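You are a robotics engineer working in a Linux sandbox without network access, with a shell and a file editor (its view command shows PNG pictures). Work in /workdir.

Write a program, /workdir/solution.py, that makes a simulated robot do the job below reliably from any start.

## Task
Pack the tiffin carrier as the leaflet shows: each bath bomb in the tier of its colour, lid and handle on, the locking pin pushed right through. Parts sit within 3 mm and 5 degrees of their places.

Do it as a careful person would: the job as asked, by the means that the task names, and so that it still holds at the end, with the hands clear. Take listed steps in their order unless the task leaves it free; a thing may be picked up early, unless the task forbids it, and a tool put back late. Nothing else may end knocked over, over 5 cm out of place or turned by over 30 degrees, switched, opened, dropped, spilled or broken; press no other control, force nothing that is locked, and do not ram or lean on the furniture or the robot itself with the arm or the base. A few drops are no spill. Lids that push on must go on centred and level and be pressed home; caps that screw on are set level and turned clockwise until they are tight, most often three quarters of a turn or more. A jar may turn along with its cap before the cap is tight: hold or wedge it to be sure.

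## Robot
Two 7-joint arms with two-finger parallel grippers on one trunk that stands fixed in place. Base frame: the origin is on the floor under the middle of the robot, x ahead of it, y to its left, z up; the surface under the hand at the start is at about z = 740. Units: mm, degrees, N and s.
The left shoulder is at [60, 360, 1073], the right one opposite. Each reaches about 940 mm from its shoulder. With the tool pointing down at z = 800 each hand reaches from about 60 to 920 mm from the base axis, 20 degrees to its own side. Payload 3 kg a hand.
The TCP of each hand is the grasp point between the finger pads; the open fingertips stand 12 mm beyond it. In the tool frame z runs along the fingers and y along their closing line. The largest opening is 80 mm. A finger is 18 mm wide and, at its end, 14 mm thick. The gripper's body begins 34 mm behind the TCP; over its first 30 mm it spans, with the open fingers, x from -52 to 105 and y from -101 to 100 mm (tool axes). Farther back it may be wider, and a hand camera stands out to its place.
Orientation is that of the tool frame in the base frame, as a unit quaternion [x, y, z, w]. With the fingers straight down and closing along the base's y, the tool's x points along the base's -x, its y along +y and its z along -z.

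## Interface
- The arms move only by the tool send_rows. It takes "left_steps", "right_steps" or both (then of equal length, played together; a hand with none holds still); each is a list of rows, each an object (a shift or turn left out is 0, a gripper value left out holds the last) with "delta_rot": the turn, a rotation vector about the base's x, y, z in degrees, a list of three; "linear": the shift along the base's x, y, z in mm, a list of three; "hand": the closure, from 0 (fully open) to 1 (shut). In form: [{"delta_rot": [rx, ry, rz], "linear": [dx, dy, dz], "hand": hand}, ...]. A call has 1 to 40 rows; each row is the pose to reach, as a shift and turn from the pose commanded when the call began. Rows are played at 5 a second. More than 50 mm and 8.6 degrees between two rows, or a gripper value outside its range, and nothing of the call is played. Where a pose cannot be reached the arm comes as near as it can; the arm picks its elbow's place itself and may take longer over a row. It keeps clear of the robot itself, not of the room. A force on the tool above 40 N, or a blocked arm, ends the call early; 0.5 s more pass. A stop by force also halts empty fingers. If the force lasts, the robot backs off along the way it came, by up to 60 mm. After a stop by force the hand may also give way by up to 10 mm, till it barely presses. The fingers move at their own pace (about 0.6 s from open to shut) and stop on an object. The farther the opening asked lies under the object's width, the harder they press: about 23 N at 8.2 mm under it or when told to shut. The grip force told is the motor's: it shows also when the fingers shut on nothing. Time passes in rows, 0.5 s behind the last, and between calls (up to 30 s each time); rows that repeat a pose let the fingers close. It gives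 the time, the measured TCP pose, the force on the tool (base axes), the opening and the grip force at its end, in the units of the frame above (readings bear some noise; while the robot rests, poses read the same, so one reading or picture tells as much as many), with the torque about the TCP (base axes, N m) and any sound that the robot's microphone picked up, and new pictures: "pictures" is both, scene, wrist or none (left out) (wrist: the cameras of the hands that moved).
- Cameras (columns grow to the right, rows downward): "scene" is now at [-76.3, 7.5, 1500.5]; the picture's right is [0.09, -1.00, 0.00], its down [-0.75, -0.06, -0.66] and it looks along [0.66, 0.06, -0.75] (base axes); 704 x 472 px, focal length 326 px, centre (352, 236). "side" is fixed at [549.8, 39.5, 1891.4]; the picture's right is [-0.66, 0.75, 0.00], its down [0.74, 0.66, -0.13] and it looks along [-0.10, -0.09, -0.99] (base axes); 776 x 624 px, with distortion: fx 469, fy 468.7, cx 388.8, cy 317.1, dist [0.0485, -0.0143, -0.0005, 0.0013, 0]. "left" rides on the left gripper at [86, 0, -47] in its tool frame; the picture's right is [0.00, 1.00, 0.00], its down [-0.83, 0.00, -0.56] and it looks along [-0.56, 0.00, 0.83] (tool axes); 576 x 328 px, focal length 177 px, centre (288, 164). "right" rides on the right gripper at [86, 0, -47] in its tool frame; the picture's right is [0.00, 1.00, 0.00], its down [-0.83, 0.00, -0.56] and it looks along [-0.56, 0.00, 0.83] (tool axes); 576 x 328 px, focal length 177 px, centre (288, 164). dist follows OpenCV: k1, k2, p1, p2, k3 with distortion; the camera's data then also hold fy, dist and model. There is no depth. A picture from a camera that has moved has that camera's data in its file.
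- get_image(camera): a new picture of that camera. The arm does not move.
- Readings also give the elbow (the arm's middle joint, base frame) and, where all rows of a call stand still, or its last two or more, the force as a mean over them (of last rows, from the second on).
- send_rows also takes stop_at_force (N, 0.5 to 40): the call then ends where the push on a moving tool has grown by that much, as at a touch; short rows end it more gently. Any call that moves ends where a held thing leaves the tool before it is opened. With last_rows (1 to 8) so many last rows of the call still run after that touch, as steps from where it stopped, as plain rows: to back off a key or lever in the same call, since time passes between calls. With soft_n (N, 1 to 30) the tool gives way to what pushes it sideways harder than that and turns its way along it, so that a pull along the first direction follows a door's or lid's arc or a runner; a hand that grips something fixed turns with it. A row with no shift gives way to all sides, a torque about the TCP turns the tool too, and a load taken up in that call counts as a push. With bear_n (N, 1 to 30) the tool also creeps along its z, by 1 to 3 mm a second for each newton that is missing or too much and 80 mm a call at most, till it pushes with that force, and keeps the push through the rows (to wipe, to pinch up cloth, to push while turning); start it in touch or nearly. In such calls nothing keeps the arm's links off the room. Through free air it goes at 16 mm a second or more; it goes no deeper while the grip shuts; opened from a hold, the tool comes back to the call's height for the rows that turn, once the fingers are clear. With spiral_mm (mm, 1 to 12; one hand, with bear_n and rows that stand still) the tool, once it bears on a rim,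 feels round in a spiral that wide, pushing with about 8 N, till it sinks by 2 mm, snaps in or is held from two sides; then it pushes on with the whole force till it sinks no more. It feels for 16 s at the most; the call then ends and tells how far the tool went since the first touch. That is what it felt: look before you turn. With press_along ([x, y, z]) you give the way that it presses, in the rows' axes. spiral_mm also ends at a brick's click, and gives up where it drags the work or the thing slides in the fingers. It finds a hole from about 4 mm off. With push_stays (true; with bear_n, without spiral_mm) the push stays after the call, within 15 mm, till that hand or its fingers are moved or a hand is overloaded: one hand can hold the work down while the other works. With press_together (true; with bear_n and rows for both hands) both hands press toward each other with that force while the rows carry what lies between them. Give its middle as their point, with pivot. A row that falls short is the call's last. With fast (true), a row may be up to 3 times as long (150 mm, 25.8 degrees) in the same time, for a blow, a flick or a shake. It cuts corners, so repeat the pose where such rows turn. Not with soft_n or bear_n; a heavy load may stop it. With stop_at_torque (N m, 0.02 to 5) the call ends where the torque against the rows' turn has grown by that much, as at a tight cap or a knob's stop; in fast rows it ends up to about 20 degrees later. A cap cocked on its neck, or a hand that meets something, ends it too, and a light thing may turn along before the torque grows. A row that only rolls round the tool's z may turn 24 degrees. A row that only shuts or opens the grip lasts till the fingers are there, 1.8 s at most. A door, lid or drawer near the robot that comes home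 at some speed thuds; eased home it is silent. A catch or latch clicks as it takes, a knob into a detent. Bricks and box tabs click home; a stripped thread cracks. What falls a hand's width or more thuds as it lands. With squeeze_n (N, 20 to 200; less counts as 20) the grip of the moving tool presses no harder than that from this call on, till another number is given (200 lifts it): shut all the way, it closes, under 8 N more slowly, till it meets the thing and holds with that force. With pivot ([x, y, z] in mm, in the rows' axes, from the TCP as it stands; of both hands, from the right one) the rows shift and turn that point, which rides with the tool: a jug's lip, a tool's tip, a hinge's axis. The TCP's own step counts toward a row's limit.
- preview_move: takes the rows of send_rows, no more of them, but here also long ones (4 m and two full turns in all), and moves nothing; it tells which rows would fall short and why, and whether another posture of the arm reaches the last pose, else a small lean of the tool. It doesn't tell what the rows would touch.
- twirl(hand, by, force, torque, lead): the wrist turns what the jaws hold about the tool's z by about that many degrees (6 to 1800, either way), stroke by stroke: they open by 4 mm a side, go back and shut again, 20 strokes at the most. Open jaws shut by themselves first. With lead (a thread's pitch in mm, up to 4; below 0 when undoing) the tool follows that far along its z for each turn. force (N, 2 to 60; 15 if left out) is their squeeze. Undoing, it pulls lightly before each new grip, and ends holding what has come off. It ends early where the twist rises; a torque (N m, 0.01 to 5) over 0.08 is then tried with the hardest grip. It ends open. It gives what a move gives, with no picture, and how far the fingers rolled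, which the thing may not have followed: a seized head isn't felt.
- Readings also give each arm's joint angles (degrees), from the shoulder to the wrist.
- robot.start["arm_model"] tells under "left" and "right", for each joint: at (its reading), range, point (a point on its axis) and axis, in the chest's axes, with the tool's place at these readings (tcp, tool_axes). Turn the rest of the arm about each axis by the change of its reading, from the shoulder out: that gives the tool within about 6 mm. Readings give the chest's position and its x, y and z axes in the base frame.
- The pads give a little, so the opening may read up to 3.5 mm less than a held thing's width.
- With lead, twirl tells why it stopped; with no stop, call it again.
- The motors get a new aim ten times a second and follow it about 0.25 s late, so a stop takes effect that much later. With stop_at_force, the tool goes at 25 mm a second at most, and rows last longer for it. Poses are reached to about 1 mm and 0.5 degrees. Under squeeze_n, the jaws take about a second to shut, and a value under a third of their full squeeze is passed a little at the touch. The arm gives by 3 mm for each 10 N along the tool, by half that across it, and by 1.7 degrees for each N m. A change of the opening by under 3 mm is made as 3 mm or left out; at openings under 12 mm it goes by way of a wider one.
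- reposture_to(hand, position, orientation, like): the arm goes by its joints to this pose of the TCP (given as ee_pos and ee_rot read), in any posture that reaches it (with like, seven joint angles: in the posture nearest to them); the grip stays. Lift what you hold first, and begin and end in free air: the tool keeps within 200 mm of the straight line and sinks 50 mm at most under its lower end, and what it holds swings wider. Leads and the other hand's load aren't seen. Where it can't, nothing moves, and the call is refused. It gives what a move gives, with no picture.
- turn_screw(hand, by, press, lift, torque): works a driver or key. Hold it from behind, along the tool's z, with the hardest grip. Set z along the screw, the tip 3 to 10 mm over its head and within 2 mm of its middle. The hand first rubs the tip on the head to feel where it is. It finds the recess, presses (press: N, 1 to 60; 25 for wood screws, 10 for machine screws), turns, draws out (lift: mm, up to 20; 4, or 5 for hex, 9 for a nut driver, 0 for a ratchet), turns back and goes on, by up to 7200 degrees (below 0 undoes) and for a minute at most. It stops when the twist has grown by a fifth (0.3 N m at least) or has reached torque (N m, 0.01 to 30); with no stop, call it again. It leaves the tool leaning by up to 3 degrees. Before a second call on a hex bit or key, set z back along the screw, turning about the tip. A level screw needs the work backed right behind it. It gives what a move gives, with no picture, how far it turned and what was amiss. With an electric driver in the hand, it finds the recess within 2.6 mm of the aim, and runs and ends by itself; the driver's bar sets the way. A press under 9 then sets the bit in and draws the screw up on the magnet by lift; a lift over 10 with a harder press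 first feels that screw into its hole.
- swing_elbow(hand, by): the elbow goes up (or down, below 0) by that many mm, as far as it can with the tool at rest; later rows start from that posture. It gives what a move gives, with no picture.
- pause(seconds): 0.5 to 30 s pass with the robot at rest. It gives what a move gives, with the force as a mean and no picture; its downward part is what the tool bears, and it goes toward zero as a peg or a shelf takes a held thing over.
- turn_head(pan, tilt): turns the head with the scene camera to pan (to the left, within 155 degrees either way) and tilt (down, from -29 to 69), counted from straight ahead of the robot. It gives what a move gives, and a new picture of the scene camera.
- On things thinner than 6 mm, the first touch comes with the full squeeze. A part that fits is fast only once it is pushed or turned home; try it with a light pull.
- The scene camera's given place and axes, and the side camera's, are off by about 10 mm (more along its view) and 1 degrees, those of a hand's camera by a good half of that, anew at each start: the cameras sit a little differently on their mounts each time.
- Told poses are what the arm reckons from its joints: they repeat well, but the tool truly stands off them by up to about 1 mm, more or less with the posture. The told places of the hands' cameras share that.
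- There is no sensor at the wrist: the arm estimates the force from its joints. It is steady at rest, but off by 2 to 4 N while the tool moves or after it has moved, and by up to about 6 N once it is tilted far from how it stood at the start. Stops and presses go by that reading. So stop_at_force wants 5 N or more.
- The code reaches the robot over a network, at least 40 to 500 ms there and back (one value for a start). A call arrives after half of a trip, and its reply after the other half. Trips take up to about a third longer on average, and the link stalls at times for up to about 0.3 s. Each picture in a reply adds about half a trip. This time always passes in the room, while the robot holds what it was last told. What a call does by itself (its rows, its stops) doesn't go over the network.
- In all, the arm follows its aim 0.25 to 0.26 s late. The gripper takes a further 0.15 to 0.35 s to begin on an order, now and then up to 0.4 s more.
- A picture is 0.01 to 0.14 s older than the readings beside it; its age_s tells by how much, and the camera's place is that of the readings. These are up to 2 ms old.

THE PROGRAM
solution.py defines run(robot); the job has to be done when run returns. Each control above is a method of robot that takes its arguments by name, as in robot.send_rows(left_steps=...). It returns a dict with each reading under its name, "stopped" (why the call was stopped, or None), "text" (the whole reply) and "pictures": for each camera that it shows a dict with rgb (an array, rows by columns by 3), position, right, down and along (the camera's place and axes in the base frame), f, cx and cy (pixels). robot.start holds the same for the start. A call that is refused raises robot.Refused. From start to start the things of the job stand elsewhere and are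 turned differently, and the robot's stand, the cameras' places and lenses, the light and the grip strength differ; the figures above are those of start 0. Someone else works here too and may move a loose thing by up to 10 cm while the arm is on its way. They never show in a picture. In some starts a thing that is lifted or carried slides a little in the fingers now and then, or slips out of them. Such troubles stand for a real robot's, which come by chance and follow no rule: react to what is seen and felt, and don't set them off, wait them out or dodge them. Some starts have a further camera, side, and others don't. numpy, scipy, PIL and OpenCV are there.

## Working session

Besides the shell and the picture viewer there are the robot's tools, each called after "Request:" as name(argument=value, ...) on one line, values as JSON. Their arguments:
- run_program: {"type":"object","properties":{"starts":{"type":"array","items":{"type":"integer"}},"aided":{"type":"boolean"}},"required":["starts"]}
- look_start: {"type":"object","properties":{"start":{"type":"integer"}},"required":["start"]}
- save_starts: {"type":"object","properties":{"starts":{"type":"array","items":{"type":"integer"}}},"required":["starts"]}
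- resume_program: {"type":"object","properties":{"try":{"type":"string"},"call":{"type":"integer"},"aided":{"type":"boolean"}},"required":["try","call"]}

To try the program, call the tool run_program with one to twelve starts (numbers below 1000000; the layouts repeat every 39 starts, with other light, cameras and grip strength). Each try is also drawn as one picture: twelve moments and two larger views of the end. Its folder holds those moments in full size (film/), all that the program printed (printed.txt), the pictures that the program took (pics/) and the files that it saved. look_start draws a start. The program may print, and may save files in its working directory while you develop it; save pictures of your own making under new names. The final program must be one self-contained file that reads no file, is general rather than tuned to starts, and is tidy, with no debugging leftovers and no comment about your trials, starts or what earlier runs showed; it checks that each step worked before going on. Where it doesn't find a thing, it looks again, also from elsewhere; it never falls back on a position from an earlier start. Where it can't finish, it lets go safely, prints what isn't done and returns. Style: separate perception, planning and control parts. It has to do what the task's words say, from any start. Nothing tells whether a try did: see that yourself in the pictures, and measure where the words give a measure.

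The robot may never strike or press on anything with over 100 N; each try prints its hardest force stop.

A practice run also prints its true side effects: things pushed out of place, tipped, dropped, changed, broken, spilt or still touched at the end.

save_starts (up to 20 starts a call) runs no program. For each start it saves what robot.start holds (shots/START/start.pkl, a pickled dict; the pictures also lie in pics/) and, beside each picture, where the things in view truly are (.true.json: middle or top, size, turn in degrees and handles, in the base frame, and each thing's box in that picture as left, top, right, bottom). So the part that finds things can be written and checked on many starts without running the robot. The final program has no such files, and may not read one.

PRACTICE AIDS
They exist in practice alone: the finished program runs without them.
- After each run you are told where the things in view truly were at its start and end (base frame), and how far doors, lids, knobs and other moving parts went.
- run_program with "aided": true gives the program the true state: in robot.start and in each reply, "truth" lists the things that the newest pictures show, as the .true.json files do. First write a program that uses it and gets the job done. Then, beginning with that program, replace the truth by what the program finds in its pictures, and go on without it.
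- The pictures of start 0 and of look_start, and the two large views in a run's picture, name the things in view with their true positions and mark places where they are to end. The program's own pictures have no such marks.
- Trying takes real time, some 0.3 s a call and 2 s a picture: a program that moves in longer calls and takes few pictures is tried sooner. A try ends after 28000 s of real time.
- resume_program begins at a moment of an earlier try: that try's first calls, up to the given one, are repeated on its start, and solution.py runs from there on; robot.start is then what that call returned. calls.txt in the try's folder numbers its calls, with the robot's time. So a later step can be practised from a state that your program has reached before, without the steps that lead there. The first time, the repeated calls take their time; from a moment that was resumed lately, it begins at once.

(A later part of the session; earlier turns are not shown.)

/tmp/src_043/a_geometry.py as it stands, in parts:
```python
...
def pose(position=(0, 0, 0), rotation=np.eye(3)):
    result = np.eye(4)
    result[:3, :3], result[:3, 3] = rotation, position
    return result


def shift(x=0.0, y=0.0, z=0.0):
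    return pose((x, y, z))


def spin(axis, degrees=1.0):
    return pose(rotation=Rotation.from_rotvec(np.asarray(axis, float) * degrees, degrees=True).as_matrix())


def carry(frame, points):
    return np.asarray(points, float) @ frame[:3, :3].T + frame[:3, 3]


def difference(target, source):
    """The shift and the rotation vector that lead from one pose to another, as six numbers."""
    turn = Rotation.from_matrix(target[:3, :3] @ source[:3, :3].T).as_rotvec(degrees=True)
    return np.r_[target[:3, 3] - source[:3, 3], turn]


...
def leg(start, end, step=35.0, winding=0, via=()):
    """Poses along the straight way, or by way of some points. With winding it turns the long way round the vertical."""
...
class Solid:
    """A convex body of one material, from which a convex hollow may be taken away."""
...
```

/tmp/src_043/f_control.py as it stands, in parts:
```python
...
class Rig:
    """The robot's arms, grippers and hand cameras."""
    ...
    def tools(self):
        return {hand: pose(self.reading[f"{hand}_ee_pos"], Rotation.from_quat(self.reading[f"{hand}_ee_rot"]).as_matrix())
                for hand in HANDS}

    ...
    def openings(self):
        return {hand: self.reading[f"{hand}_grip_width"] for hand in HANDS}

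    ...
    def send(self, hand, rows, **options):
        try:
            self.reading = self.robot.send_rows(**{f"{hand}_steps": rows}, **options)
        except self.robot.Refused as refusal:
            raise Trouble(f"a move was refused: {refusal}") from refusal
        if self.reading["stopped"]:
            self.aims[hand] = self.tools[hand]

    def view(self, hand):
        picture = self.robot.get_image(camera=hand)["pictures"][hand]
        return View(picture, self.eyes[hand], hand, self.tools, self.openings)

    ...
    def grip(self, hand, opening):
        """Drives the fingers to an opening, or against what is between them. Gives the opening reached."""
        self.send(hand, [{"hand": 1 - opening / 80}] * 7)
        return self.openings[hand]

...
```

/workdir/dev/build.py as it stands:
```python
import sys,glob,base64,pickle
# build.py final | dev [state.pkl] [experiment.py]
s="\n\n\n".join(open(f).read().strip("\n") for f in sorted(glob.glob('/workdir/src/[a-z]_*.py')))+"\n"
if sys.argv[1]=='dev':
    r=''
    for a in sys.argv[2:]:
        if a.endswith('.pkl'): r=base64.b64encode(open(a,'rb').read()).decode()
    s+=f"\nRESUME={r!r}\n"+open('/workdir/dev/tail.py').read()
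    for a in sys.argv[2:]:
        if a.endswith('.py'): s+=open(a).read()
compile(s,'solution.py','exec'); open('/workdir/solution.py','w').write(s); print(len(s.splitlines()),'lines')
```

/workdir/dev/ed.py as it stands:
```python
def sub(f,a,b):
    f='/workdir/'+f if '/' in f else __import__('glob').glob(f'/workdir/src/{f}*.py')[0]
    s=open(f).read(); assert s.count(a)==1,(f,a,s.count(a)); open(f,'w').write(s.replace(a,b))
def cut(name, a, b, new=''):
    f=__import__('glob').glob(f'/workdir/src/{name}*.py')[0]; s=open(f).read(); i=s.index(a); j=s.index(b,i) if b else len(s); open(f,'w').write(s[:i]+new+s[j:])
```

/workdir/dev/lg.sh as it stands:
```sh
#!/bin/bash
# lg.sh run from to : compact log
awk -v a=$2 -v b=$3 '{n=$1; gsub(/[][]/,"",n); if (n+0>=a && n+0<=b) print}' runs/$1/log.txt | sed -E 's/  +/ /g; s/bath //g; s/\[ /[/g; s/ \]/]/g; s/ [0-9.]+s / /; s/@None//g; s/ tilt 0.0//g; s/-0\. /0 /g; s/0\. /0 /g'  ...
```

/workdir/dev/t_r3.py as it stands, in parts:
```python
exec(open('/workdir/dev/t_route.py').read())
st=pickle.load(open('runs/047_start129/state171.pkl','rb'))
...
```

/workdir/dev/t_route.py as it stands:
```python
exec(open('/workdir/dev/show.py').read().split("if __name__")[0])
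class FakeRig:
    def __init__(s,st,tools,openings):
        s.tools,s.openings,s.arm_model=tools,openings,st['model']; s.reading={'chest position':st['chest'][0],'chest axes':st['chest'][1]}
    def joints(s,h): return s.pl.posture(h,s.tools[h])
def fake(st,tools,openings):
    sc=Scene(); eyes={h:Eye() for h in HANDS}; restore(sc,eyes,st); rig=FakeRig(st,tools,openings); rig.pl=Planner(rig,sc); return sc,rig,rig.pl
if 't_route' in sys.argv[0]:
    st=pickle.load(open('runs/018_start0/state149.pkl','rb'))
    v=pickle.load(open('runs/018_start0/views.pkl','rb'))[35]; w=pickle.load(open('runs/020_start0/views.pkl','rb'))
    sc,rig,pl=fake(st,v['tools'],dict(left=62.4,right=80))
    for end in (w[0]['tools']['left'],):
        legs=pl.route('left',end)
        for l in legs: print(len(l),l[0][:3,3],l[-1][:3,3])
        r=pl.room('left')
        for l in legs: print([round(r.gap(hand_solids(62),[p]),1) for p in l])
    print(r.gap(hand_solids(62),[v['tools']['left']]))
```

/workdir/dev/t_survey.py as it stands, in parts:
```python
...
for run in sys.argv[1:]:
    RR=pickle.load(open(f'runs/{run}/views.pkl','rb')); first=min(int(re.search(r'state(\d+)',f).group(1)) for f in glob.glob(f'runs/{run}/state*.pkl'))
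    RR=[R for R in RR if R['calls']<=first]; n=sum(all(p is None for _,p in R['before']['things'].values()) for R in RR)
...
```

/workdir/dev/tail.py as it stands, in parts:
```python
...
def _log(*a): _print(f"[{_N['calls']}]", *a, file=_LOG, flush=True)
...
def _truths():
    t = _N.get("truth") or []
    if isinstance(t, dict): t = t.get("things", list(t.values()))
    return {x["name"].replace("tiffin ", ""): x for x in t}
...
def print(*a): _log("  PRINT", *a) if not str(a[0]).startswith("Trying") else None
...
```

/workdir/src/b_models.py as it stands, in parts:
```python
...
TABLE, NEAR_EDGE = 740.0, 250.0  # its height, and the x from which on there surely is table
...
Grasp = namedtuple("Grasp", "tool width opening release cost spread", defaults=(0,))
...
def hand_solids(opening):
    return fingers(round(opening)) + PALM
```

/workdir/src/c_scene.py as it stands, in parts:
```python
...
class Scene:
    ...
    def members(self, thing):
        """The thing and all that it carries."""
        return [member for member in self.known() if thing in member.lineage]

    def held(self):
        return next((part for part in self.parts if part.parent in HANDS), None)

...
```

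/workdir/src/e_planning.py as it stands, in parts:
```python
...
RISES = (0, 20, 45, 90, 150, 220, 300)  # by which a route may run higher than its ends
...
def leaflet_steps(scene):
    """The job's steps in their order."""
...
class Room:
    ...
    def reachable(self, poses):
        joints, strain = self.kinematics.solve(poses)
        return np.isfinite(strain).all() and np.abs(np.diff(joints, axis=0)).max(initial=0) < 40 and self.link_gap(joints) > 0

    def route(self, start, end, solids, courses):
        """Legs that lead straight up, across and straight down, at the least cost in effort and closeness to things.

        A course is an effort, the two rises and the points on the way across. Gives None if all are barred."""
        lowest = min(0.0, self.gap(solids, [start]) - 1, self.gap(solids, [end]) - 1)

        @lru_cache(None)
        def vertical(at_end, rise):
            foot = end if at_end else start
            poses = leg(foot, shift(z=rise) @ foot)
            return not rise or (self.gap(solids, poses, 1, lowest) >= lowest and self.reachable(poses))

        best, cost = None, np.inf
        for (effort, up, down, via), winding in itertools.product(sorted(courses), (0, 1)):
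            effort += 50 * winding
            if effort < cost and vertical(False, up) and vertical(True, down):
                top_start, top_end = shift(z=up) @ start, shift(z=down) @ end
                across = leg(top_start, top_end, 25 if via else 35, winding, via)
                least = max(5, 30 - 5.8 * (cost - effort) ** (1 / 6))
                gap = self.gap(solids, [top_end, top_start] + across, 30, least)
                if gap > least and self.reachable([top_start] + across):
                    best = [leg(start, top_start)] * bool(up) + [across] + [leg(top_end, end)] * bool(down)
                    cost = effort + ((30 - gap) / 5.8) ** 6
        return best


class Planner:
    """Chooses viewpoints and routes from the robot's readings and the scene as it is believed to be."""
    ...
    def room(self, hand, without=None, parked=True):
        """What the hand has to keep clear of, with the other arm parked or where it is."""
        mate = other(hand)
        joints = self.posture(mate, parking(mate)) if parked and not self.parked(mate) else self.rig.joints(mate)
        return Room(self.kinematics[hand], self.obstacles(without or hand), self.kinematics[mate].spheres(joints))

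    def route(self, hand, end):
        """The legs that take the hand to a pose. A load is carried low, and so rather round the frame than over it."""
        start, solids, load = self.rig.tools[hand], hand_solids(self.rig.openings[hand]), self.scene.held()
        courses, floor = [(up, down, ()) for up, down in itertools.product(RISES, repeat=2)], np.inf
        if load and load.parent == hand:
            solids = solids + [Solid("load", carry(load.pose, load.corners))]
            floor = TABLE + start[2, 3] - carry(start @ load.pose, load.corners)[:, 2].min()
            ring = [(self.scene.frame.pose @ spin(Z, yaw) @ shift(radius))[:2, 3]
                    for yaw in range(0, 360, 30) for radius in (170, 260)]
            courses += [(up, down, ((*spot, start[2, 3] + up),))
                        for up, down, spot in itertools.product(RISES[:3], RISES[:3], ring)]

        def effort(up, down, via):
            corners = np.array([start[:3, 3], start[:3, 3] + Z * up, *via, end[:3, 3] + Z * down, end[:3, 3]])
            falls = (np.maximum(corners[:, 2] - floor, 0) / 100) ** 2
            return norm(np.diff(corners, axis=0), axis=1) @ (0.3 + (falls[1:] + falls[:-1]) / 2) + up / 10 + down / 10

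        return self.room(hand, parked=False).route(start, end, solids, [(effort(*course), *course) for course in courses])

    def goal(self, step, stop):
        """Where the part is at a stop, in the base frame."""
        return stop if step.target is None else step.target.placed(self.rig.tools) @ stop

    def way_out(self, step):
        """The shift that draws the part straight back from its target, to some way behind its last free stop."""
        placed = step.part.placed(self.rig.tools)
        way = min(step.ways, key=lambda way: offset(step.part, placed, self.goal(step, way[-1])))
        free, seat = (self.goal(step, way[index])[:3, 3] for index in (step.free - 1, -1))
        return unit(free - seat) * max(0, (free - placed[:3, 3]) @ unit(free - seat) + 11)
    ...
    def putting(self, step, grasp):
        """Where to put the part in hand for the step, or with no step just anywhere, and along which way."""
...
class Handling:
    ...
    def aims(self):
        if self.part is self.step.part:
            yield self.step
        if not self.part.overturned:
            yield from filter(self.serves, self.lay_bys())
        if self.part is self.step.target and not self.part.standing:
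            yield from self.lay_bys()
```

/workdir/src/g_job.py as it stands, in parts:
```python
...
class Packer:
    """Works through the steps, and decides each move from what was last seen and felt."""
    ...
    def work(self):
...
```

```bash
cd /workdir; cat > /tmp/e.py <<'E'
exec(open('dev/ed.py').read())
cut('e_planning','''    def route(self, start, end, solids, courses):''','''        lowest = min(0.0''','''    def route(self, start, end, solids, courses, hazard):
        """Legs that lead straight up, across and straight down, at the least cost in effort, hazard and closeness to things.

        A course is an effort, the two rises and the points on the way across. Gives None if all are barred."""
''')
cut('e_planning','''            effort += 50 * winding''','''        return best


class Planner''','''            if effort >= cost:
                break
            top_start, top_end = shift(z=up) @ start, shift(z=down) @ end
            across = leg(top_start, top_end, 25 if via else 35, winding, via)
            effort += 50 * winding + hazard(across)
            if effort < cost and vertical(False, up) and vertical(True, down):
                least = max(5, 30 - 5.8 * (cost - effort) ** (1 / 6))
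                gap = self.gap(solids, [top_end, top_start] + across, 30, least)
                if gap > least and self.reachable([top_start] + across):
                    best = [leg(start, top_start)] * bool(up) + [across] + [leg(top_end, end)] * bool(down)
                    cost = effort + ((30 - gap) / 5.8) ** 6
''')
cut('e_planning','''    def route(self, hand, end):''','''    def goal(self''','''    def route(self, hand, end):
        """The legs that take the hand to a pose.

        A load is carried low, and so rather round the frame than over it, and not where it could roll off the table."""
        start, solids, load = self.rig.tools[hand], hand_solids(self.rig.openings[hand]), self.scene.held()
        courses, floor = [(up, down, ()) for up, down in itertools.product(RISES, repeat=2)], np.inf
        loaded = load and load.parent == hand
        if loaded:
            solids = solids + [Solid("load", carry(load.pose, load.corners))]
            floor = TABLE + start[2, 3] - carry(start @ load.pose, load.corners)[:, 2].min()
            ring = [(self.scene.frame.pose @ spin(Z, yaw) @ shift(radius))[:2, 3]
                    for yaw in range(0, 360, 30) for radius in (170, 260)]
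            courses += [(up, down, ((*spot, start[2, 3] + up),))
                        for up, down, spot in itertools.product(RISES[:3], RISES[:3], ring)]

        def effort(up, down, via):
            corners = np.array([start[:3, 3], start[:3, 3] + Z * up, *via, end[:3, 3] + Z * down, end[:3, 3]])
            falls = (np.maximum(corners[:, 2] - floor, 0) / 100) ** 2
            return norm(np.diff(corners, axis=0), axis=1) @ (0.3 + (falls[1:] + falls[:-1]) / 2) + up / 10 + down / 10

        def hazard(tools):
            inland = (np.array(tools) @ load.pose @ (*load.middle, 1))[:, 0] - NEAR_EDGE if loaded else np.inf
            return 75 * np.sum(np.clip(1 - inland / 140, 0, 2) ** 2)

        rated = [(effort(*course), *course) for course in courses]
        return self.room(hand, parked=False).route(start, end, solids, rated, hazard)

''')
E
python /tmp/e.py; cat > dev/t_r4.py <<'E'
exec(open('/workdir/dev/t_route.py').read())
FakeRig.miss=Rig.miss
def test(run,call,nxt):
    st=pickle.load(open(f'runs/{run}/state{call}.pkl','rb')); V=pickle.load(open(f'runs/{run}/views.pkl','rb')); v=[v for v in V if v['calls']<=call][-1]
    sc,rig,pl=fake(st,v['tools'],v['openings']); part=sc.held(); step=[s for s in leaflet_steps(sc) if s.part is part][0]
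    aim,way=pl.putting(step,Grasp(*st['grasp'])); end=pl.goal(aim,way[0])@inv(part.pose); t=time.time()
    legs=pl.route(part.parent,end); print(run,time.time()-t,[len(l) for l in legs])
    print(np.array([carry(p@part.pose,part.middle) for l in legs for p in l[1::3]]).round().astype(int).T)
test('052_start150',402,0); test('052_start156',246,0)
E
python dev/t_r4.py
```

```text
052_start150 2.3324801921844482 [2, 38, 2]
[[ 533  500  452  409  373  345  325  312  306  336  366  393  417  433  433]
 [-255 -239 -223 -213 -207 -203 -198 -189 -175 -154 -125  -88  -45    1    1]
 [ 846  846  844  843  842  840  839  838  838  862  887  912  936  961  916]]
052_start156 1.3149986267089844 [29, 1]
[[513 474 434 396 357 395 457 519 581 644]
 [373 306 238 170 102  80  72  64  56  48]
 [793 793 794 794 794 824 863 902 941 981]]
```

```bash
cd /workdir; cat > dev/x6.py <<'E'

def experiment(p):
    """Normal work, but loads are let slip at random, to practise the recovery."""
    rig, sc = p.rig, p.scene; rng = np.random.default_rng(int(abs(rig.reading["left_ee_pos"][0] * 1000 + rig.reading["right_ee_pos"][1] * 10) + rig.reading["pictures"]["scene"]["position"][0] * 10 + 9999) if rig.reading.get("pictures", {}).get("scene") else 1)
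    follow = rig.follow; drops = _N.setdefault("drops", []); rate = globals().get("RATE", 0.012)
    def new_follow(hand, poses, **o):
        load = sc.held()
        if load and load.parent == hand and not o:
            for k, t in enumerate(poses):
                height = carry(t @ load.pose, load.corners)[:, 2].min() - TABLE
                if height > 45 and rng.random() < rate * (1.5 if load not in sc.tiers else 1):
                    steps = [difference(x, rig.aims[hand]) for x in leg(rig.aims[hand], poses[0]) + poses[1:k + 3]]
                    rows = [{"linear": s[:3].tolist(), "delta_rot": s[3:].tolist()} for s in steps]
                    for r in rows[-3:]: r["hand"] = 1 - min(80, max(12, rig.openings[hand] + 6)) / 80
                    rig.send(hand, rows); rig.aims[hand] = rig.tools[hand]; rig.robot.pause(seconds=1.5); rig.grip(hand, 0); rig.view(hand)
                    T = _truths(); b = T.get(load.name.replace("tier", "bath bomb")) if load in sc.tiers and sc.members(load)[1:] else None
                    drops.append(f"{_N['calls']}:{load.name.split()[-1]} h{height:.0f} T{T.get(load.name, {}).get('tilt')}" + (f" b{b['tilt']}" if b else "")); _log("  INJECT", drops[-1])
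                    return False
        return follow(hand, poses, **o)
    rig.follow = new_follow
    try: Packer.work(p)
    finally: _print("drops", drops); rig.follow = follow; _N["troubles"] = _N.get("troubles", [])[-3:]; _N["moves"] = []
E
python dev/build.py dev dev/x6.py
```

```text
2116 lines
```

Request:
run_program(starts=[160,161,162,163,164,165,166,167,168,169], aided=true)

```text
start 160: the program ran to its end; ended at 1161 s after 623 calls; force stops 0; side effects: none; picture: runs/053_start160/film.png
truly, at the start (base frame, mm): tiffin frame middle [404.0, 64.0, 834.0], turned -83.0 degrees; green tier middle [653.0, 400.0, 759.0], turned 122.0 degrees; green bath bomb middle [299.0, 49.0, 751.0], turned -141.0 degrees; yellow tier middle [353.0, 204.0, 759.0], turned -76.0 degrees; yellow bath bomb middle [290.0, -161.0, 751.0], turned 80.0 degrees; pink tier middle [497.0, 266.0, 759.0], turned 146.0 degrees; pink bath bomb middle [297.0, -46.0, 751.0], turned -2.0 degrees; blue tier middle [315.0, 400.0, 759.0], turned 79.0 degrees; blue bath bomb middle [464.0, -97.0, 751.0], turned 20.0 degrees; tiffin lid middle [579.0, -263.0, 755.0], turned -100.0 degrees; tiffin handle middle [596.0, -146.0, 778.0], turned 52.0 degrees; locking pin middle [577.0, -40.0, 763.0], turned -81.0 degrees; handle rest middle [599.0, -33.0, 752.0], turned -81.0 degrees; leaflet middle [803.0, 2.0, 873.0], turned -94.0 degrees
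truly, at the end (base frame, mm): tiffin frame middle [404.0, 64.0, 834.0], turned -83.0 degrees; green tier middle [404.0, 64.0, 765.0], turned 98.0 degrees; green bath bomb middle [404.0, 56.0, 764.0], turned -165.0 degrees; yellow tier middle [403.0, 64.0, 799.0], turned -83.0 degrees; yellow bath bomb middle [403.0, 64.0, 798.0], turned -15.0 degrees; pink tier middle [404.0, 64.0, 833.0], turned 97.0 degrees; pink bath bomb middle [405.0, 64.0, 832.0], turned -66.0 degrees; blue tier middle [404.0, 64.0, 867.0], turned 97.0 degrees; blue bath bomb middle [404.0, 63.0, 866.0], turned -114.0 degrees; tiffin lid middle [404.0, 64.0, 895.0], turned -58.0 degrees; tiffin handle middle [405.0, 65.0, 942.0], turned 98.0 degrees; locking pin middle [404.0, 61.0, 916.0], turned -83.0 degrees
drops ['113:tier h79 T0 b0', '339:bomb h61 T0', '469:handle h64 T0', '538:pin h50 T100']
calls 623 pics 198 undone [green bath bomb] troubles ['469:handle has left fingers', '538:locking pin has left fingers', "577:locking pin isn't over its place"] moves []

start 161: the program ran to its end; ended at 918 s after 461 calls; force stops 0; side effects: none; picture: runs/053_start161/film.png
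truly, at the start (base frame, mm): tiffin frame middle [480.0, 19.0, 834.0], turned -3.0 degrees; green tier middle [596.0, 369.0, 759.0], turned 84.0 degrees; green bath bomb middle [330.0, 28.0, 751.0], turned -179.0 degrees; yellow tier middle [419.0, 144.0, 759.0], turned -98.0 degrees; yellow bath bomb middle [360.0, -296.0, 751.0], turned -70.0 degrees; pink tier middle [592.0, 155.0, 759.0], turned -162.0 degrees; pink bath bomb middle [446.0, -210.0, 751.0], turned 153.0 degrees; blue tier middle [420.0, 287.0, 759.0], turned -114.0 degrees; blue bath bomb middle [518.0, -97.0, 751.0], turned -48.0 degrees; tiffin lid middle [496.0, -331.0, 755.0], turned 176.0 degrees; tiffin handle middle [548.0, -221.0, 778.0], turned 0.0 degrees; locking pin middle [614.0, -140.0, 763.0], turned -62.0 degrees; handle rest middle [633.0, -126.0, 752.0], turned -62.0 degrees; leaflet middle [852.0, 2.0, 873.0], turned -93.0 degrees
truly, at the end (base frame, mm): tiffin frame middle [480.0, 19.0, 834.0], turned -3.0 degrees; green tier middle [481.0, 19.0, 765.0], turned -3.0 degrees; green bath bomb middle [481.0, 18.0, 764.0], turned 124.0 degrees; yellow tier middle [480.0, 19.0, 799.0], turned 177.0 degrees; yellow bath bomb middle [479.0, 18.0, 798.0], turned -148.0 degrees; pink tier middle [480.0, 19.0, 833.0], turned 177.0 degrees; pink bath bomb middle [481.0, 21.0, 832.0], turned 70.0 degrees; blue tier middle [480.0, 19.0, 867.0], turned 178.0 degrees; blue bath bomb middle [481.0, 19.0, 866.0], turned -128.0 degrees; tiffin lid middle [480.0, 20.0, 895.0], turned -148.0 degrees; tiffin handle middle [481.0, 18.0, 942.0], turned -2.0 degrees; locking pin middle [477.0, 19.0, 916.0], turned 178.0 degrees
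drops ['188:bomb h57 T0']
calls 461 pics 141 undone [] troubles ['188:pink bomb has left fingers', '221:pink bomb stayed in fingers', '246:pink tier has left fingers'] moves []

start 162: the program ran to its end; ended at 1716 s after 546 calls; force stops 0; side effects: tk yellow on the floor; tk bomb yellow on the floor; picture: runs/053_start162/film.png
truly, at the start (base frame, mm): tiffin frame middle [741.0, 162.0, 834.0], turned -124.0 degrees; green tier middle [817.0, 505.0, 759.0], turned 84.0 degrees; green bath bomb middle [564.0, 101.0, 751.0], turned -142.0 degrees; yellow tier middle [561.0, 289.0, 759.0], turned -121.0 degrees; yellow bath bomb middle [478.0, -113.0, 751.0], turned -87.0 degrees; pink tier middle [723.0, 354.0, 759.0], turned -62.0 degrees; pink bath bomb middle [487.0, 14.0, 751.0], turned 123.0 degrees; blue tier middle [641.0, 536.0, 759.0], turned -106.0 degrees; blue bath bomb middle [601.0, 7.0, 751.0], turned 53.0 degrees; tiffin lid middle [663.0, -259.0, 755.0], turned -166.0 degrees; tiffin handle middle [788.0, -78.0, 753.0], turned -62.0 degrees; locking pin middle [686.0, -91.0, 763.0], turned -86.0 degrees; handle rest middle [709.0, -86.0, 752.0], turned -86.0 degrees
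truly, at the end (base frame, mm): tiffin frame middle [741.0, 162.0, 834.0], turned -124.0 degrees; green tier middle [741.0, 163.0, 765.0], turned 56.0 degrees; green bath bomb middle [741.0, 163.0, 764.0], turned -140.0 degrees; yellow tier middle [340.0, -17.0, 19.0], turned 179.0 degrees; yellow bath bomb middle [345.0, -30.0, 18.0], turned -120.0 degrees; pink tier middle [723.0, 354.0, 759.0], turned -62.0 degrees; pink bath bomb middle [487.0, 14.0, 751.0], turned 123.0 degrees; blue tier middle [641.0, 536.0, 759.0], turned -106.0 degrees; blue bath bomb middle [601.0, 7.0, 751.0], turned 53.0 degrees; tiffin lid middle [663.0, -259.0, 755.0], turned -166.0 degrees; tiffin handle middle [788.0, -78.0, 753.0], turned -62.0 degrees; locking pin middle [686.0, -91.0, 763.0], turned -86.0 degrees
drops ['81:bomb h63 T0', '191:tier h194 T0 b0']
calls 546 pics 169 undone [yellow bath bomb, yellow tier, pink bath bomb] troubles ['445:yellow tier is nowhere to be seen', "488:yellow tier can't be taken as it seems to li", '543:yellow tier is nowhere to be seen'] moves []

start 163: the program ran to its end; ended at 1703 s after 822 calls; force stops 0; side effects: tk pin on the floor; picture: runs/053_start163/film.png
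truly, at the start (base frame, mm): tiffin frame middle [497.0, 24.0, 834.0], turned 4.0 degrees; green tier middle [628.0, 379.0, 759.0], turned -160.0 degrees; green bath bomb middle [390.0, -16.0, 751.0], turned -22.0 degrees; yellow tier middle [316.0, 167.0, 759.0], turned 58.0 degrees; yellow bath bomb middle [437.0, -210.0, 751.0], turned -149.0 degrees; pink tier middle [533.0, 177.0, 759.0], turned 105.0 degrees; pink bath bomb middle [356.0, -104.0, 751.0], turned 137.0 degrees; blue tier middle [321.0, 358.0, 759.0], turned 60.0 degrees; blue bath bomb middle [436.0, -115.0, 751.0], turned -9.0 degrees; tiffin lid middle [589.0, -346.0, 755.0], turned 45.0 degrees; tiffin handle middle [618.0, -134.0, 778.0], turned -103.0 degrees; locking pin middle [517.0, -148.0, 763.0], turned -89.0 degrees; leaflet middle [780.0, -59.0, 873.0], turned -86.0 degrees; handle rest middle [540.0, -144.0, 752.0], turned -89.0 degrees
truly, at the end (base frame, mm): tiffin frame middle [497.0, 25.0, 834.0], turned 4.0 degrees; green tier middle [497.0, 26.0, 765.0], turned -176.0 degrees; green bath bomb middle [495.0, 26.0, 764.0], turned -34.0 degrees; yellow tier middle [496.0, 26.0, 799.0], turned 4.0 degrees; yellow bath bomb middle [498.0, 25.0, 798.0], turned 152.0 degrees; pink tier middle [496.0, 26.0, 833.0], turned -176.0 degrees; pink bath bomb middle [496.0, 30.0, 832.0], turned -126.0 degrees; blue tier middle [496.0, 26.0, 867.0], turned 4.0 degrees; blue bath bomb middle [497.0, 25.0, 866.0], turned -30.0 degrees; tiffin lid middle [497.0, 26.0, 895.0], turned 81.0 degrees; tiffin handle middle [497.0, 25.0, 942.0], turned -175.0 degrees; locking pin middle [210.0, -100.0, 5.0], turned -157.0 degrees
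drops ['303:tier h156 T18 b18', '534:pin h214 T147']
calls 822 pics 233 undone [locking pin] troubles ["726:locking pin can't be taken as it seems to li", '782:locking pin is nowhere to be seen', "820:locking pin can't be taken as it seems to li"] moves []

start 164: the program ran to its end; ended at 1389 s after 789 calls; force stops 0; side effects: none; picture: runs/053_start164/film.png
truly, at the start (base frame, mm): tiffin frame middle [685.0, -28.0, 834.0], turned 164.0 degrees; green tier middle [714.0, 370.0, 759.0], turned -34.0 degrees; green bath bomb middle [519.0, -54.0, 751.0], turned -41.0 degrees; yellow tier middle [445.0, 90.0, 759.0], turned -69.0 degrees; yellow bath bomb middle [382.0, -166.0, 751.0], turned -44.0 degrees; pink tier middle [683.0, 144.0, 759.0], turned -178.0 degrees; pink bath bomb middle [390.0, -34.0, 751.0], turned 137.0 degrees; blue tier middle [504.0, 282.0, 759.0], turned -89.0 degrees; blue bath bomb middle [487.0, -172.0, 751.0], turned 156.0 degrees; tiffin lid middle [503.0, -328.0, 755.0], turned 172.0 degrees; tiffin handle middle [722.0, -224.0, 782.0], turned -140.0 degrees; locking pin middle [626.0, -194.0, 763.0], turned -82.0 degrees; handle rest middle [648.0, -187.0, 752.0], turned -82.0 degrees
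truly, at the end (base frame, mm): tiffin frame middle [685.0, -29.0, 834.0], turned 164.0 degrees; green tier middle [684.0, -30.0, 765.0], turned -16.0 degrees; green bath bomb middle [699.0, -39.0, 764.0], turned -9.0 degrees; yellow tier middle [684.0, -29.0, 799.0], turned -16.0 degrees; yellow bath bomb middle [685.0, -29.0, 798.0], turned 19.0 degrees; pink tier middle [685.0, -29.0, 833.0], turned 164.0 degrees; pink bath bomb middle [685.0, -29.0, 832.0], turned 140.0 degrees; blue tier middle [685.0, -29.0, 867.0], turned -15.0 degrees; blue bath bomb middle [686.0, -28.0, 866.0], turned -83.0 degrees; tiffin lid middle [685.0, -28.0, 895.0], turned -165.0 degrees; tiffin handle middle [685.0, -29.0, 942.0], turned -16.0 degrees; locking pin middle [682.0, -29.0, 916.0], turned 164.0 degrees
drops ['174:tier h78 T7 b7', '425:bomb h55 T0', '467:tier h55 T0 b0', '568:bomb h58 T0', '615:bomb h59 T0']
calls 789 pics 224 undone [green bath bomb] troubles ['476:an earlier step has come undone', '568:blue bomb has left fingers', '615:blue bomb has left fingers'] moves []

start 165: the program ran to its end; ended at 485 s after 239 calls; force stops 0; side effects: none; picture: runs/053_start165/film.png
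truly, at the start (base frame, mm): tiffin frame middle [573.0, 100.0, 834.0], turned -110.0 degrees; green tier middle [604.0, 484.0, 759.0], turned 145.0 degrees; green bath bomb middle [405.0, 141.0, 751.0], turned -173.0 degrees; yellow tier middle [468.0, 261.0, 759.0], turned -15.0 degrees; yellow bath bomb middle [514.0, -115.0, 751.0], turned 107.0 degrees; pink tier middle [621.0, 330.0, 759.0], turned -108.0 degrees; pink bath bomb middle [416.0, -102.0, 751.0], turned -1.0 degrees; blue tier middle [389.0, 542.0, 759.0], turned 130.0 degrees; blue bath bomb middle [396.0, 69.0, 751.0], turned -4.0 degrees; tiffin lid middle [650.0, -216.0, 755.0], turned -95.0 degrees; tiffin handle middle [634.0, -84.0, 786.0], turned -101.0 degrees; locking pin middle [586.0, -73.0, 763.0], turned -87.0 degrees; handle rest middle [608.0, -68.0, 752.0], turned -87.0 degrees; leaflet middle [830.0, 62.0, 873.0], turned -91.0 degrees
truly, at the end (base frame, mm): tiffin frame middle [573.0, 100.0, 834.0], turned -110.0 degrees; green tier middle [604.0, 484.0, 759.0], turned 145.0 degrees; green bath bomb middle [460.0, 269.0, 771.0], turned -30.0 degrees; yellow tier middle [469.0, 261.0, 759.0], turned -16.0 degrees; yellow bath bomb middle [514.0, -115.0, 751.0], turned 107.0 degrees; pink tier middle [621.0, 330.0, 759.0], turned -108.0 degrees; pink bath bomb middle [416.0, -102.0, 751.0], turned -1.0 degrees; blue tier middle [389.0, 542.0, 759.0], turned 130.0 degrees; blue bath bomb middle [396.0, 69.0, 751.0], turned -4.0 degrees; tiffin lid middle [650.0, -216.0, 755.0], turned -95.0 degrees; tiffin handle middle [634.0, -84.0, 786.0], turned -101.0 degrees; locking pin middle [586.0, -73.0, 763.0], turned -87.0 degrees
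drops ['88:bomb h64 T180', '126:bomb h55 T180', '153:bomb h66 T90']
calls 239 pics 60 undone [green bath bomb, green tier, yellow bath bomb] troubles ['222:green bomb has moved', "228:green bomb isn't in its tier", "237:green bomb isn't in its tier"] moves []

start 166: the program ran to its end; ended at 1265 s after 692 calls; force stops 0; side effects: none; picture: runs/053_start166/film.png
truly, at the start (base frame, mm): tiffin frame middle [498.0, 38.0, 834.0], turned -169.0 degrees; green tier middle [565.0, 339.0, 759.0], turned 91.0 degrees; green bath bomb middle [376.0, -60.0, 751.0], turned 81.0 degrees; yellow tier middle [349.0, 81.0, 759.0], turned -8.0 degrees; yellow bath bomb middle [374.0, -214.0, 751.0], turned 42.0 degrees; pink tier middle [499.0, 176.0, 759.0], turned -117.0 degrees; pink bath bomb middle [286.0, -103.0, 751.0], turned -154.0 degrees; blue tier middle [421.0, 346.0, 759.0], turned 118.0 degrees; blue bath bomb middle [457.0, -108.0, 751.0], turned -173.0 degrees; tiffin lid middle [521.0, -330.0, 755.0], turned -64.0 degrees; tiffin handle middle [613.0, -151.0, 786.0], turned -105.0 degrees; locking pin middle [571.0, -144.0, 763.0], turned -105.0 degrees; leaflet middle [800.0, 73.0, 873.0], turned -92.0 degrees; handle rest middle [594.0, -146.0, 752.0], turned -105.0 degrees
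truly, at the end (base frame, mm): tiffin frame middle [497.0, 37.0, 834.0], turned -170.0 degrees; green tier middle [497.0, 37.0, 765.0], turned -170.0 degrees; green bath bomb middle [488.0, 47.0, 764.0], turned 160.0 degrees; yellow tier middle [497.0, 38.0, 799.0], turned 10.0 degrees; yellow bath bomb middle [497.0, 38.0, 798.0], turned 95.0 degrees; pink tier middle [497.0, 37.0, 833.0], turned -170.0 degrees; pink bath bomb middle [497.0, 38.0, 832.0], turned -171.0 degrees; blue tier middle [496.0, 38.0, 867.0], turned -169.0 degrees; blue bath bomb middle [495.0, 38.0, 866.0], turned -134.0 degrees; tiffin lid middle [496.0, 38.0, 895.0], turned -63.0 degrees; tiffin handle middle [498.0, 38.0, 942.0], turned -170.0 degrees; locking pin middle [494.0, 37.0, 916.0], turned -170.0 degrees
drops ['103:tier h177 T4 b4', '329:tier h79 T0 b0', '616:pin h95 T83']
calls 692 pics 196 undone [green bath bomb] troubles ['339:an earlier step has come undone', '616:locking pin has left fingers', "625:locking pin can't be taken as it seems to li"] moves []

start 167: the program ran to its end; ended at 1755 s after 861 calls; force stops 1, the hardest at 45 N; side effects: tk lid was dropped, not set down; tk green was dropped, not set down; picture: runs/053_start167/film.png
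truly, at the start (base frame, mm): tiffin frame middle [354.0, 79.0, 834.0], turned 15.0 degrees; green tier middle [621.0, 341.0, 759.0], turned 86.0 degrees; green bath bomb middle [378.0, -27.0, 751.0], turned -36.0 degrees; yellow tier middle [361.0, 238.0, 759.0], turned -26.0 degrees; yellow bath bomb middle [300.0, -219.0, 751.0], turned -148.0 degrees; pink tier middle [564.0, 96.0, 759.0], turned -59.0 degrees; pink bath bomb middle [291.0, -105.0, 751.0], turned 136.0 degrees; blue tier middle [394.0, 387.0, 759.0], turned -72.0 degrees; blue bath bomb middle [468.0, -43.0, 751.0], turned 13.0 degrees; tiffin lid middle [412.0, -187.0, 755.0], turned -109.0 degrees; tiffin handle middle [604.0, -81.0, 782.0], turned -115.0 degrees; locking pin middle [533.0, -102.0, 763.0], turned -87.0 degrees; handle rest middle [556.0, -97.0, 752.0], turned -87.0 degrees; leaflet middle [754.0, 23.0, 873.0], turned -89.0 degrees
truly, at the end (base frame, mm): tiffin frame middle [354.0, 79.0, 834.0], turned 13.0 degrees; green tier middle [355.0, 79.0, 765.0], turned -166.0 degrees; green bath bomb middle [357.0, 80.0, 764.0], turned 8.0 degrees; yellow tier middle [355.0, 80.0, 799.0], turned 13.0 degrees; yellow bath bomb middle [355.0, 80.0, 798.0], turned 144.0 degrees; pink tier middle [355.0, 79.0, 833.0], turned -167.0 degrees; pink bath bomb middle [369.0, 86.0, 832.0], turned -100.0 degrees; blue tier middle [354.0, 78.0, 867.0], turned -167.0 degrees; blue bath bomb middle [354.0, 79.0, 866.0], turned -130.0 degrees; tiffin lid middle [354.0, 78.0, 895.0], turned -12.0 degrees; tiffin handle middle [355.0, 79.0, 942.0], turned -167.0 degrees; locking pin middle [351.0, 77.0, 916.0], turned -166.0 degrees
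drops ['126:tier h186 T0 b125', '218:tier h219 T0 b180', '402:tier h53 T14 b14', '627:lid h188 T0', '655:lid h169 T0', '680:lid h222 T0', '767:pin h70 T15']
calls 861 pics 254 undone [pink bath bomb] troubles ['767:locking pin has left fingers', "772:locking pin can't be taken as it seems to li", "776:locking pin can't be taken as it seems to li"] moves []

start 168: the program ran to its end; ended at 847 s after 474 calls; force stops 0; side effects: none; picture: runs/053_start168/film.png
truly, at the start (base frame, mm): tiffin frame middle [550.0, -10.0, 834.0], turned 7.0 degrees; green tier middle [614.0, 318.0, 759.0], turned -98.0 degrees; green bath bomb middle [295.0, -160.0, 751.0], turned 30.0 degrees; yellow tier middle [344.0, 55.0, 759.0], turned -46.0 degrees; yellow bath bomb middle [383.0, -244.0, 751.0], turned -101.0 degrees; pink tier middle [526.0, 160.0, 759.0], turned -78.0 degrees; pink bath bomb middle [304.0, -306.0, 751.0], turned 68.0 degrees; blue tier middle [426.0, 309.0, 759.0], turned 126.0 degrees; blue bath bomb middle [408.0, -110.0, 751.0], turned 52.0 degrees; tiffin lid middle [528.0, -385.0, 755.0], turned -81.0 degrees; tiffin handle middle [605.0, -256.0, 778.0], turned 63.0 degrees; locking pin middle [537.0, -189.0, 763.0], turned -77.0 degrees; handle rest middle [559.0, -180.0, 752.0], turned -77.0 degrees
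truly, at the end (base frame, mm): tiffin frame middle [550.0, -10.0, 834.0], turned 7.0 degrees; green tier middle [551.0, -9.0, 765.0], turned -173.0 degrees; green bath bomb middle [552.0, -11.0, 764.0], turned -43.0 degrees; yellow tier middle [550.0, -10.0, 799.0], turned 8.0 degrees; yellow bath bomb middle [550.0, -10.0, 798.0], turned -21.0 degrees; pink tier middle [550.0, -9.0, 833.0], turned 8.0 degrees; pink bath bomb middle [550.0, -10.0, 832.0], turned -137.0 degrees; blue tier middle [550.0, -10.0, 867.0], turned -172.0 degrees; blue bath bomb middle [550.0, -10.0, 866.0], turned 119.0 degrees; tiffin lid middle [549.0, -10.0, 895.0], turned -80.0 degrees; tiffin handle middle [551.0, -10.0, 942.0], turned 8.0 degrees; locking pin middle [547.0, -11.0, 916.0], turned -172.0 degrees
drops ['150:bomb h57 T0']
calls 474 pics 146 undone [] troubles ['150:yellow bomb has left fingers', '231:pink bomb stayed in fingers'] moves []

start 169: the program ran to its end; ended at 544 s after 239 calls; force stops 0; side effects: none; picture: runs/053_start169/film.png
truly, at the start (base frame, mm): tiffin frame middle [489.0, 119.0, 834.0], turned -85.0 degrees; green tier middle [545.0, 372.0, 759.0], turned 145.0 degrees; green bath bomb middle [401.0, -34.0, 751.0], turned 168.0 degrees; yellow tier middle [357.0, 86.0, 759.0], turned 105.0 degrees; yellow bath bomb middle [333.0, -112.0, 751.0], turned -86.0 degrees; pink tier middle [616.0, 88.0, 759.0], turned 93.0 degrees; pink bath bomb middle [431.0, -165.0, 751.0], turned -135.0 degrees; blue tier middle [383.0, 272.0, 759.0], turned 101.0 degrees; blue bath bomb middle [492.0, 1.0, 751.0], turned 87.0 degrees; tiffin lid middle [504.0, -312.0, 755.0], turned -94.0 degrees; tiffin handle middle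 [635.0, -169.0, 778.0], turned 81.0 degrees; locking pin middle [525.0, -163.0, 763.0], turned -103.0 degrees; handle rest middle [548.0, -165.0, 752.0], turned -103.0 degrees; leaflet middle [870.0, 25.0, 873.0], turned -89.0 degrees
truly, at the end (base frame, mm): tiffin frame middle [489.0, 119.0, 834.0], turned -85.0 degrees; green tier middle [545.0, 372.0, 759.0], turned 145.0 degrees; green bath bomb middle [319.0, 71.0, 789.0], turned -111.0 degrees; yellow tier middle [357.0, 86.0, 759.0], turned 105.0 degrees; yellow bath bomb middle [333.0, -112.0, 751.0], turned -86.0 degrees; pink tier middle [616.0, 88.0, 759.0], turned 93.0 degrees; pink bath bomb middle [431.0, -165.0, 751.0], turned -135.0 degrees; blue tier middle [379.0, 278.0, 759.0], turned 102.0 degrees; blue bath bomb middle [492.0, 1.0, 751.0], turned 87.0 degrees; tiffin lid middle [504.0, -312.0, 755.0], turned -94.0 degrees; tiffin handle middle [635.0, -169.0, 778.0], turned 81.0 degrees; locking pin middle [525.0, -163.0, 763.0], turned -103.0 degrees
drops ['85:bomb h56 T180', '133:bomb h62 T180', '191:bomb h61 T180']
calls 239 pics 55 undone [green bath bomb, green tier, yellow bath bomb] troubles ["223:green bomb isn't in its tier", "230:green bomb isn't in its tier", "236:green bomb isn't in its tier"] moves []
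```

```bash
cd /workdir; F='slide True\|cpu\|elbow\|left \[\|reposture\|route\| go \|align\| at \|SOUND\|track\|ADVANCE'; dev/lg.sh 053_start160 113 215 "$F" 130 | head -60
```

```text
[113] TRUEMOVE leaflet [803. 2. 873. -94. 0.] -> [810 0 873. -95. 0.] tool [658.7 108.1 863.6]
[113] INJECT 113:tier h79 T0 b0
[113] LOSE green tier {'name': 'green tier', 'centre': [664.0, 157.0, 759.0], 'size': [108.0, 88.0, 38.0], 'yaw': 108.0, 'tilt': 0
[113] TROUBLE the green tier has left the fingers
[120] FIND [31, 32] green tier 0.8820754716981132 ERR [-1. -0.1 0.] 0.2
[121] grip left 16 -> 16.1 0.0
[123] pic [33] green tier [662.7 157. 740.] yaw -71.9 sup 0.83/133 ERR [-1.3 0 0.] 0.1
[123] in_tier 33 green tier True [8.5 -0.5] ERR [-1.2 -0.2 -0.8]
[123] TROUBLE an earlier step has come undone
[123] LOSE green tier {'name': 'green tier', 'centre': [664.0, 157.0, 759.0], 'size': [108.0, 88.0, 38.0], 'yaw': 108.0, 'tilt': 0
[123] TROUBLE the green tier can't be taken as it seems to lie
[127] FIND [34, 35] green tier 0.9362745098039216 ERR [-1.1 -0.1 -0.] -0.0
[127] LOSE green tier {'name': 'green tier', 'centre': [664.0, 157.0, 759.0], 'size': [108.0, 88.0, 38.0], 'yaw': 108.0, 'tilt': 0
[127] TROUBLE the green tier can't be taken as it seems to lie
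[131] FIND [36, 37] green tier 0.9411764705882353 ERR [-1.2 -0.2 0.] -0.0
[131] LOSE green tier {'name': 'green tier', 'centre': [664.0, 157.0, 759.0], 'size': [108.0, 88.0, 38.0], 'yaw': 108.0, 'tilt': 0
[131] TROUBLE the green tier can't be taken as it seems to lie
[135] FIND [38, 39] green tier 0.946078431372549 ERR [-1.1 -0.3 0.] 0.0
[135] LOSE green tier {'name': 'green tier', 'centre': [664.0, 157.0, 759.0], 'size': [108.0, 88.0, 38.0], 'yaw': 108.0, 'tilt': 0
[135] TROUBLE the green tier can't be taken as it seems to lie
[139] FIND [40, 41] green tier 0.9261083743842364 ERR [-1.3 -0.2 -0.] -0.1
[139] LOSE green tier {'name': 'green tier', 'centre': [664.0, 157.0, 759.0], 'size': [108.0, 88.0, 38.0], 'yaw': 108.0, 'tilt': 0
[139] TROUBLE the green tier can't be taken as it seems to lie
[146] FIND [42, 43] green tier 0.9264705882352942 ERR [-1.1 -0.2 0.] 0.1
[146] LOSE green tier {'name': 'green tier', 'centre': [664.0, 157.0, 759.0], 'size': [108.0, 88.0, 38.0], 'yaw': 108.0, 'tilt': 0
[146] TROUBLE the green tier can't be taken as it seems to lie
[150] FIND [44, 45] green tier 0.9408866995073891 ERR [-1.4 -0.2 0.] 0.0
[150] LOSE green tier {'name': 'green tier', 'centre': [664.0, 157.0, 759.0], 'size': [108.0, 88.0, 38.0], 'yaw': 108.0, 'tilt': 0
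[150] TROUBLE the green tier can't be taken as it seems to lie
[155] FIND [46, 47] green tier 0.94 ERR [-1.3 -0.2 0.] -0.0
[156] grip left 16 -> 16.1 0.0
[159] pic [48] green tier [663. 157. 740.] yaw 108.1 sup 0.83/133 ERR [-1. 0 0.] 0.1
[159] in_tier 48 green tier True [-8.5 0.5] ERR [-0.8 -0.2 -0.8]
[161] pic [48, 49] green tier [662.9 156.7 740.] yaw 108.2 sup 0.85/269 ERR [-1.1 -0.3 0.] 0.2
[163] grip left 0 -> 3.1 31.1
[165] pic [50] green tier@left slip [0.2 -0.1 2.2 0.5 0.2 0.5] sup 0.88/142 ERR [-0.2 0 -1.] 0.1 T1
[169] pic [51] frame [404.1 64.4 740.] yaw 97.2 sup 0.88/75 ERR [0.1 0.4 -0.1] 0.2
[169] pic [51] green tier@left slip [-0.2 0.4 1.7 1.2 0 0.4] sup 0.88/142 ERR [0 -0.1 -1.3] 0.4 T1
[171] pic [52] frame [403.6 64.5 740.] yaw 97.2 sup 0.90/84 ERR [-0.4 0.5 -0.1] 0.2
[171] pic [52] green tier@left slip [-0.2 0.4 2.1 1.5 -0.1 0.4] sup 0.89/128 ERR [0.1 -0.1 -1.1] 0.5
[173] pic [53] green tier@left slip [-0.2 0.3 1.9 1.6 -0.2 0.3] sup 0.82/117 ERR [0.1 -0.2 -1.] 0.5 T1
[175] pic [54] green tier@left slip [0.3 -0.1 0.9 1.5 0 0.5] sup 0.79/101 ERR [-0.5 0.2 -0.] 0.3
[177] grip left 12.1 -> 12.0 0.1
[180] in_tier 56 green tier True [-8.5 0.5] ERR [-0.6 0.5 -1.]
[186] pic [56, 57] frame [402.8 64.8 740.] yaw 97.3 sup 0.82/484 ERR [-1.2 0.8 -0.1] 0.3
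[186] in_tier 57 green tier True [-8. 1.5] ERR [-1.6 0.6 -1.]
[191] pic [56, 57, 58] frame [403.5 64.1 740.] yaw 97.2 sup 0.82/707 ERR [-0.5 0.1 -0.1] 0.2
[191] in_tier 58 green tier True [-8.5 0.5] ERR [0.1 -0.4 -1.]
[196] pic [56, 57, 58, 59] frame [403.2 64.2 740.] yaw 97.2 sup 0.81/947 ERR [-0.8 0.2 -0.1] 0.2
[196] in_tier 59 green tier True [-8.5 1.5] ERR [-1.2 -0.4 -1.]
[197] grip left 62 -> 62.4 0.0
[201] pic [60] yellow bomb [290 -160.7 740.] yaw 112.1 sup 0.85/63 ERR [0 0.3 -0.8]
[203] pic [60, 61] yellow bomb [290 -160.6 740.] yaw 112.1 sup 0.91/134 ERR [0 0.4 -0.8]
[205] grip left 0 -> 47.6 30.8
[207] pic [62] yellow bomb@left slip [0.3 0 -0.7 1.2 2.2 0.] sup 0.78/58 ERR [-0.2 0.8 -0.2]
[211] pic [63] yellow tier [352.5 204. 740.] yaw 104.4 sup 0.88/113 ERR [-0.5 0 -0.] 0.4
[214] grip left 50.7 -> 50.7 0.1
```

```bash
cd /workdir; for s in 164 166 167; do echo == $s; grep -h "TROUBLE\|INJECT" runs/053_start$s/log.txt | sed -E 's/ +/ /g; s/TROUBLE //; s/the //g; s/bath //' | tr '\n' ';' | cut -c1-900; echo; done
```

```text
== 164
[174] INJECT 174:tier h78 T7 b7;[174] green tier has left fingers;[182] an earlier step has come undone;[189] hand met something on its way to green bomb;[200] fingers missed green bomb;[204] green bomb has moved;[219] fingers missed green bomb;[229] green bomb has moved;[233] green bomb isn't in its tier;[249] green bomb has moved;[253] green bomb isn't in its tier;[425] INJECT 425:bomb h55 T0;[425] pink bomb has left fingers;[467] INJECT 467:tier h55 T0 b0;[467] pink tier has left fingers;[476] an earlier step has come undone;[568] INJECT 568:bomb h58 T0;[568] blue bomb has left fingers;[615] INJECT 615:bomb h59 T0;[615] blue bomb has left fingers;

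== 166
[103] INJECT 103:tier h177 T4 b4;[103] green tier has left fingers;[117] an earlier step has come undone;[117] green tier can't be taken as it seems to lie;[124] green tier can't be taken as it seems to lie;[129] green tier can't be taken as it seems to lie;[134] green tier can't be taken as it seems to lie;[141] green tier can't be taken as it seems to lie;[148] green tier can't be taken as it seems to lie;[152] green tier can't be taken as it seems to lie;[169] hand met something on its way to green tier;[298] yellow bomb stayed in fingers;[329] INJECT 329:tier h79 T0 b0;[329] yellow tier has left fingers;[339] an earlier step has come undone;[616] INJECT 616:pin h95 T83;[616] locking pin has left fingers;[625] locking pin can't be taken as it seems to lie;

== 167
[126] INJECT 126:tier h186 T0 b125;[126] green tier has left fingers;[136] an earlier step has come undone;[148] fingers missed green bomb;[153] green tier isn't where it was;[218] INJECT 218:tier h219 T0 b180;[218] green tier has left fingers;[232] green bomb has moved;[402] INJECT 402:tier h53 T14 b14;[402] pink tier has left fingers;[418] an earlier step has come undone;[448] pink tier can't be taken as it seems to lie;[460] pink tier can't be taken as it seems to lie;[471] pink tier can't be taken as it seems to lie;[478] pink tier can't be taken as it seems to lie;[486] pink tier can't be taken as it seems to lie;[491] pink tier can't be taken as it seems to lie;[533] right arm didn't get there: stopped in row 4 (right hand): force on tool passed its limit at 45 N (readings are from after stop); commanded pose is now measured one;[627] INJECT 627:lid h188 T0;[627] lid has left finge
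```

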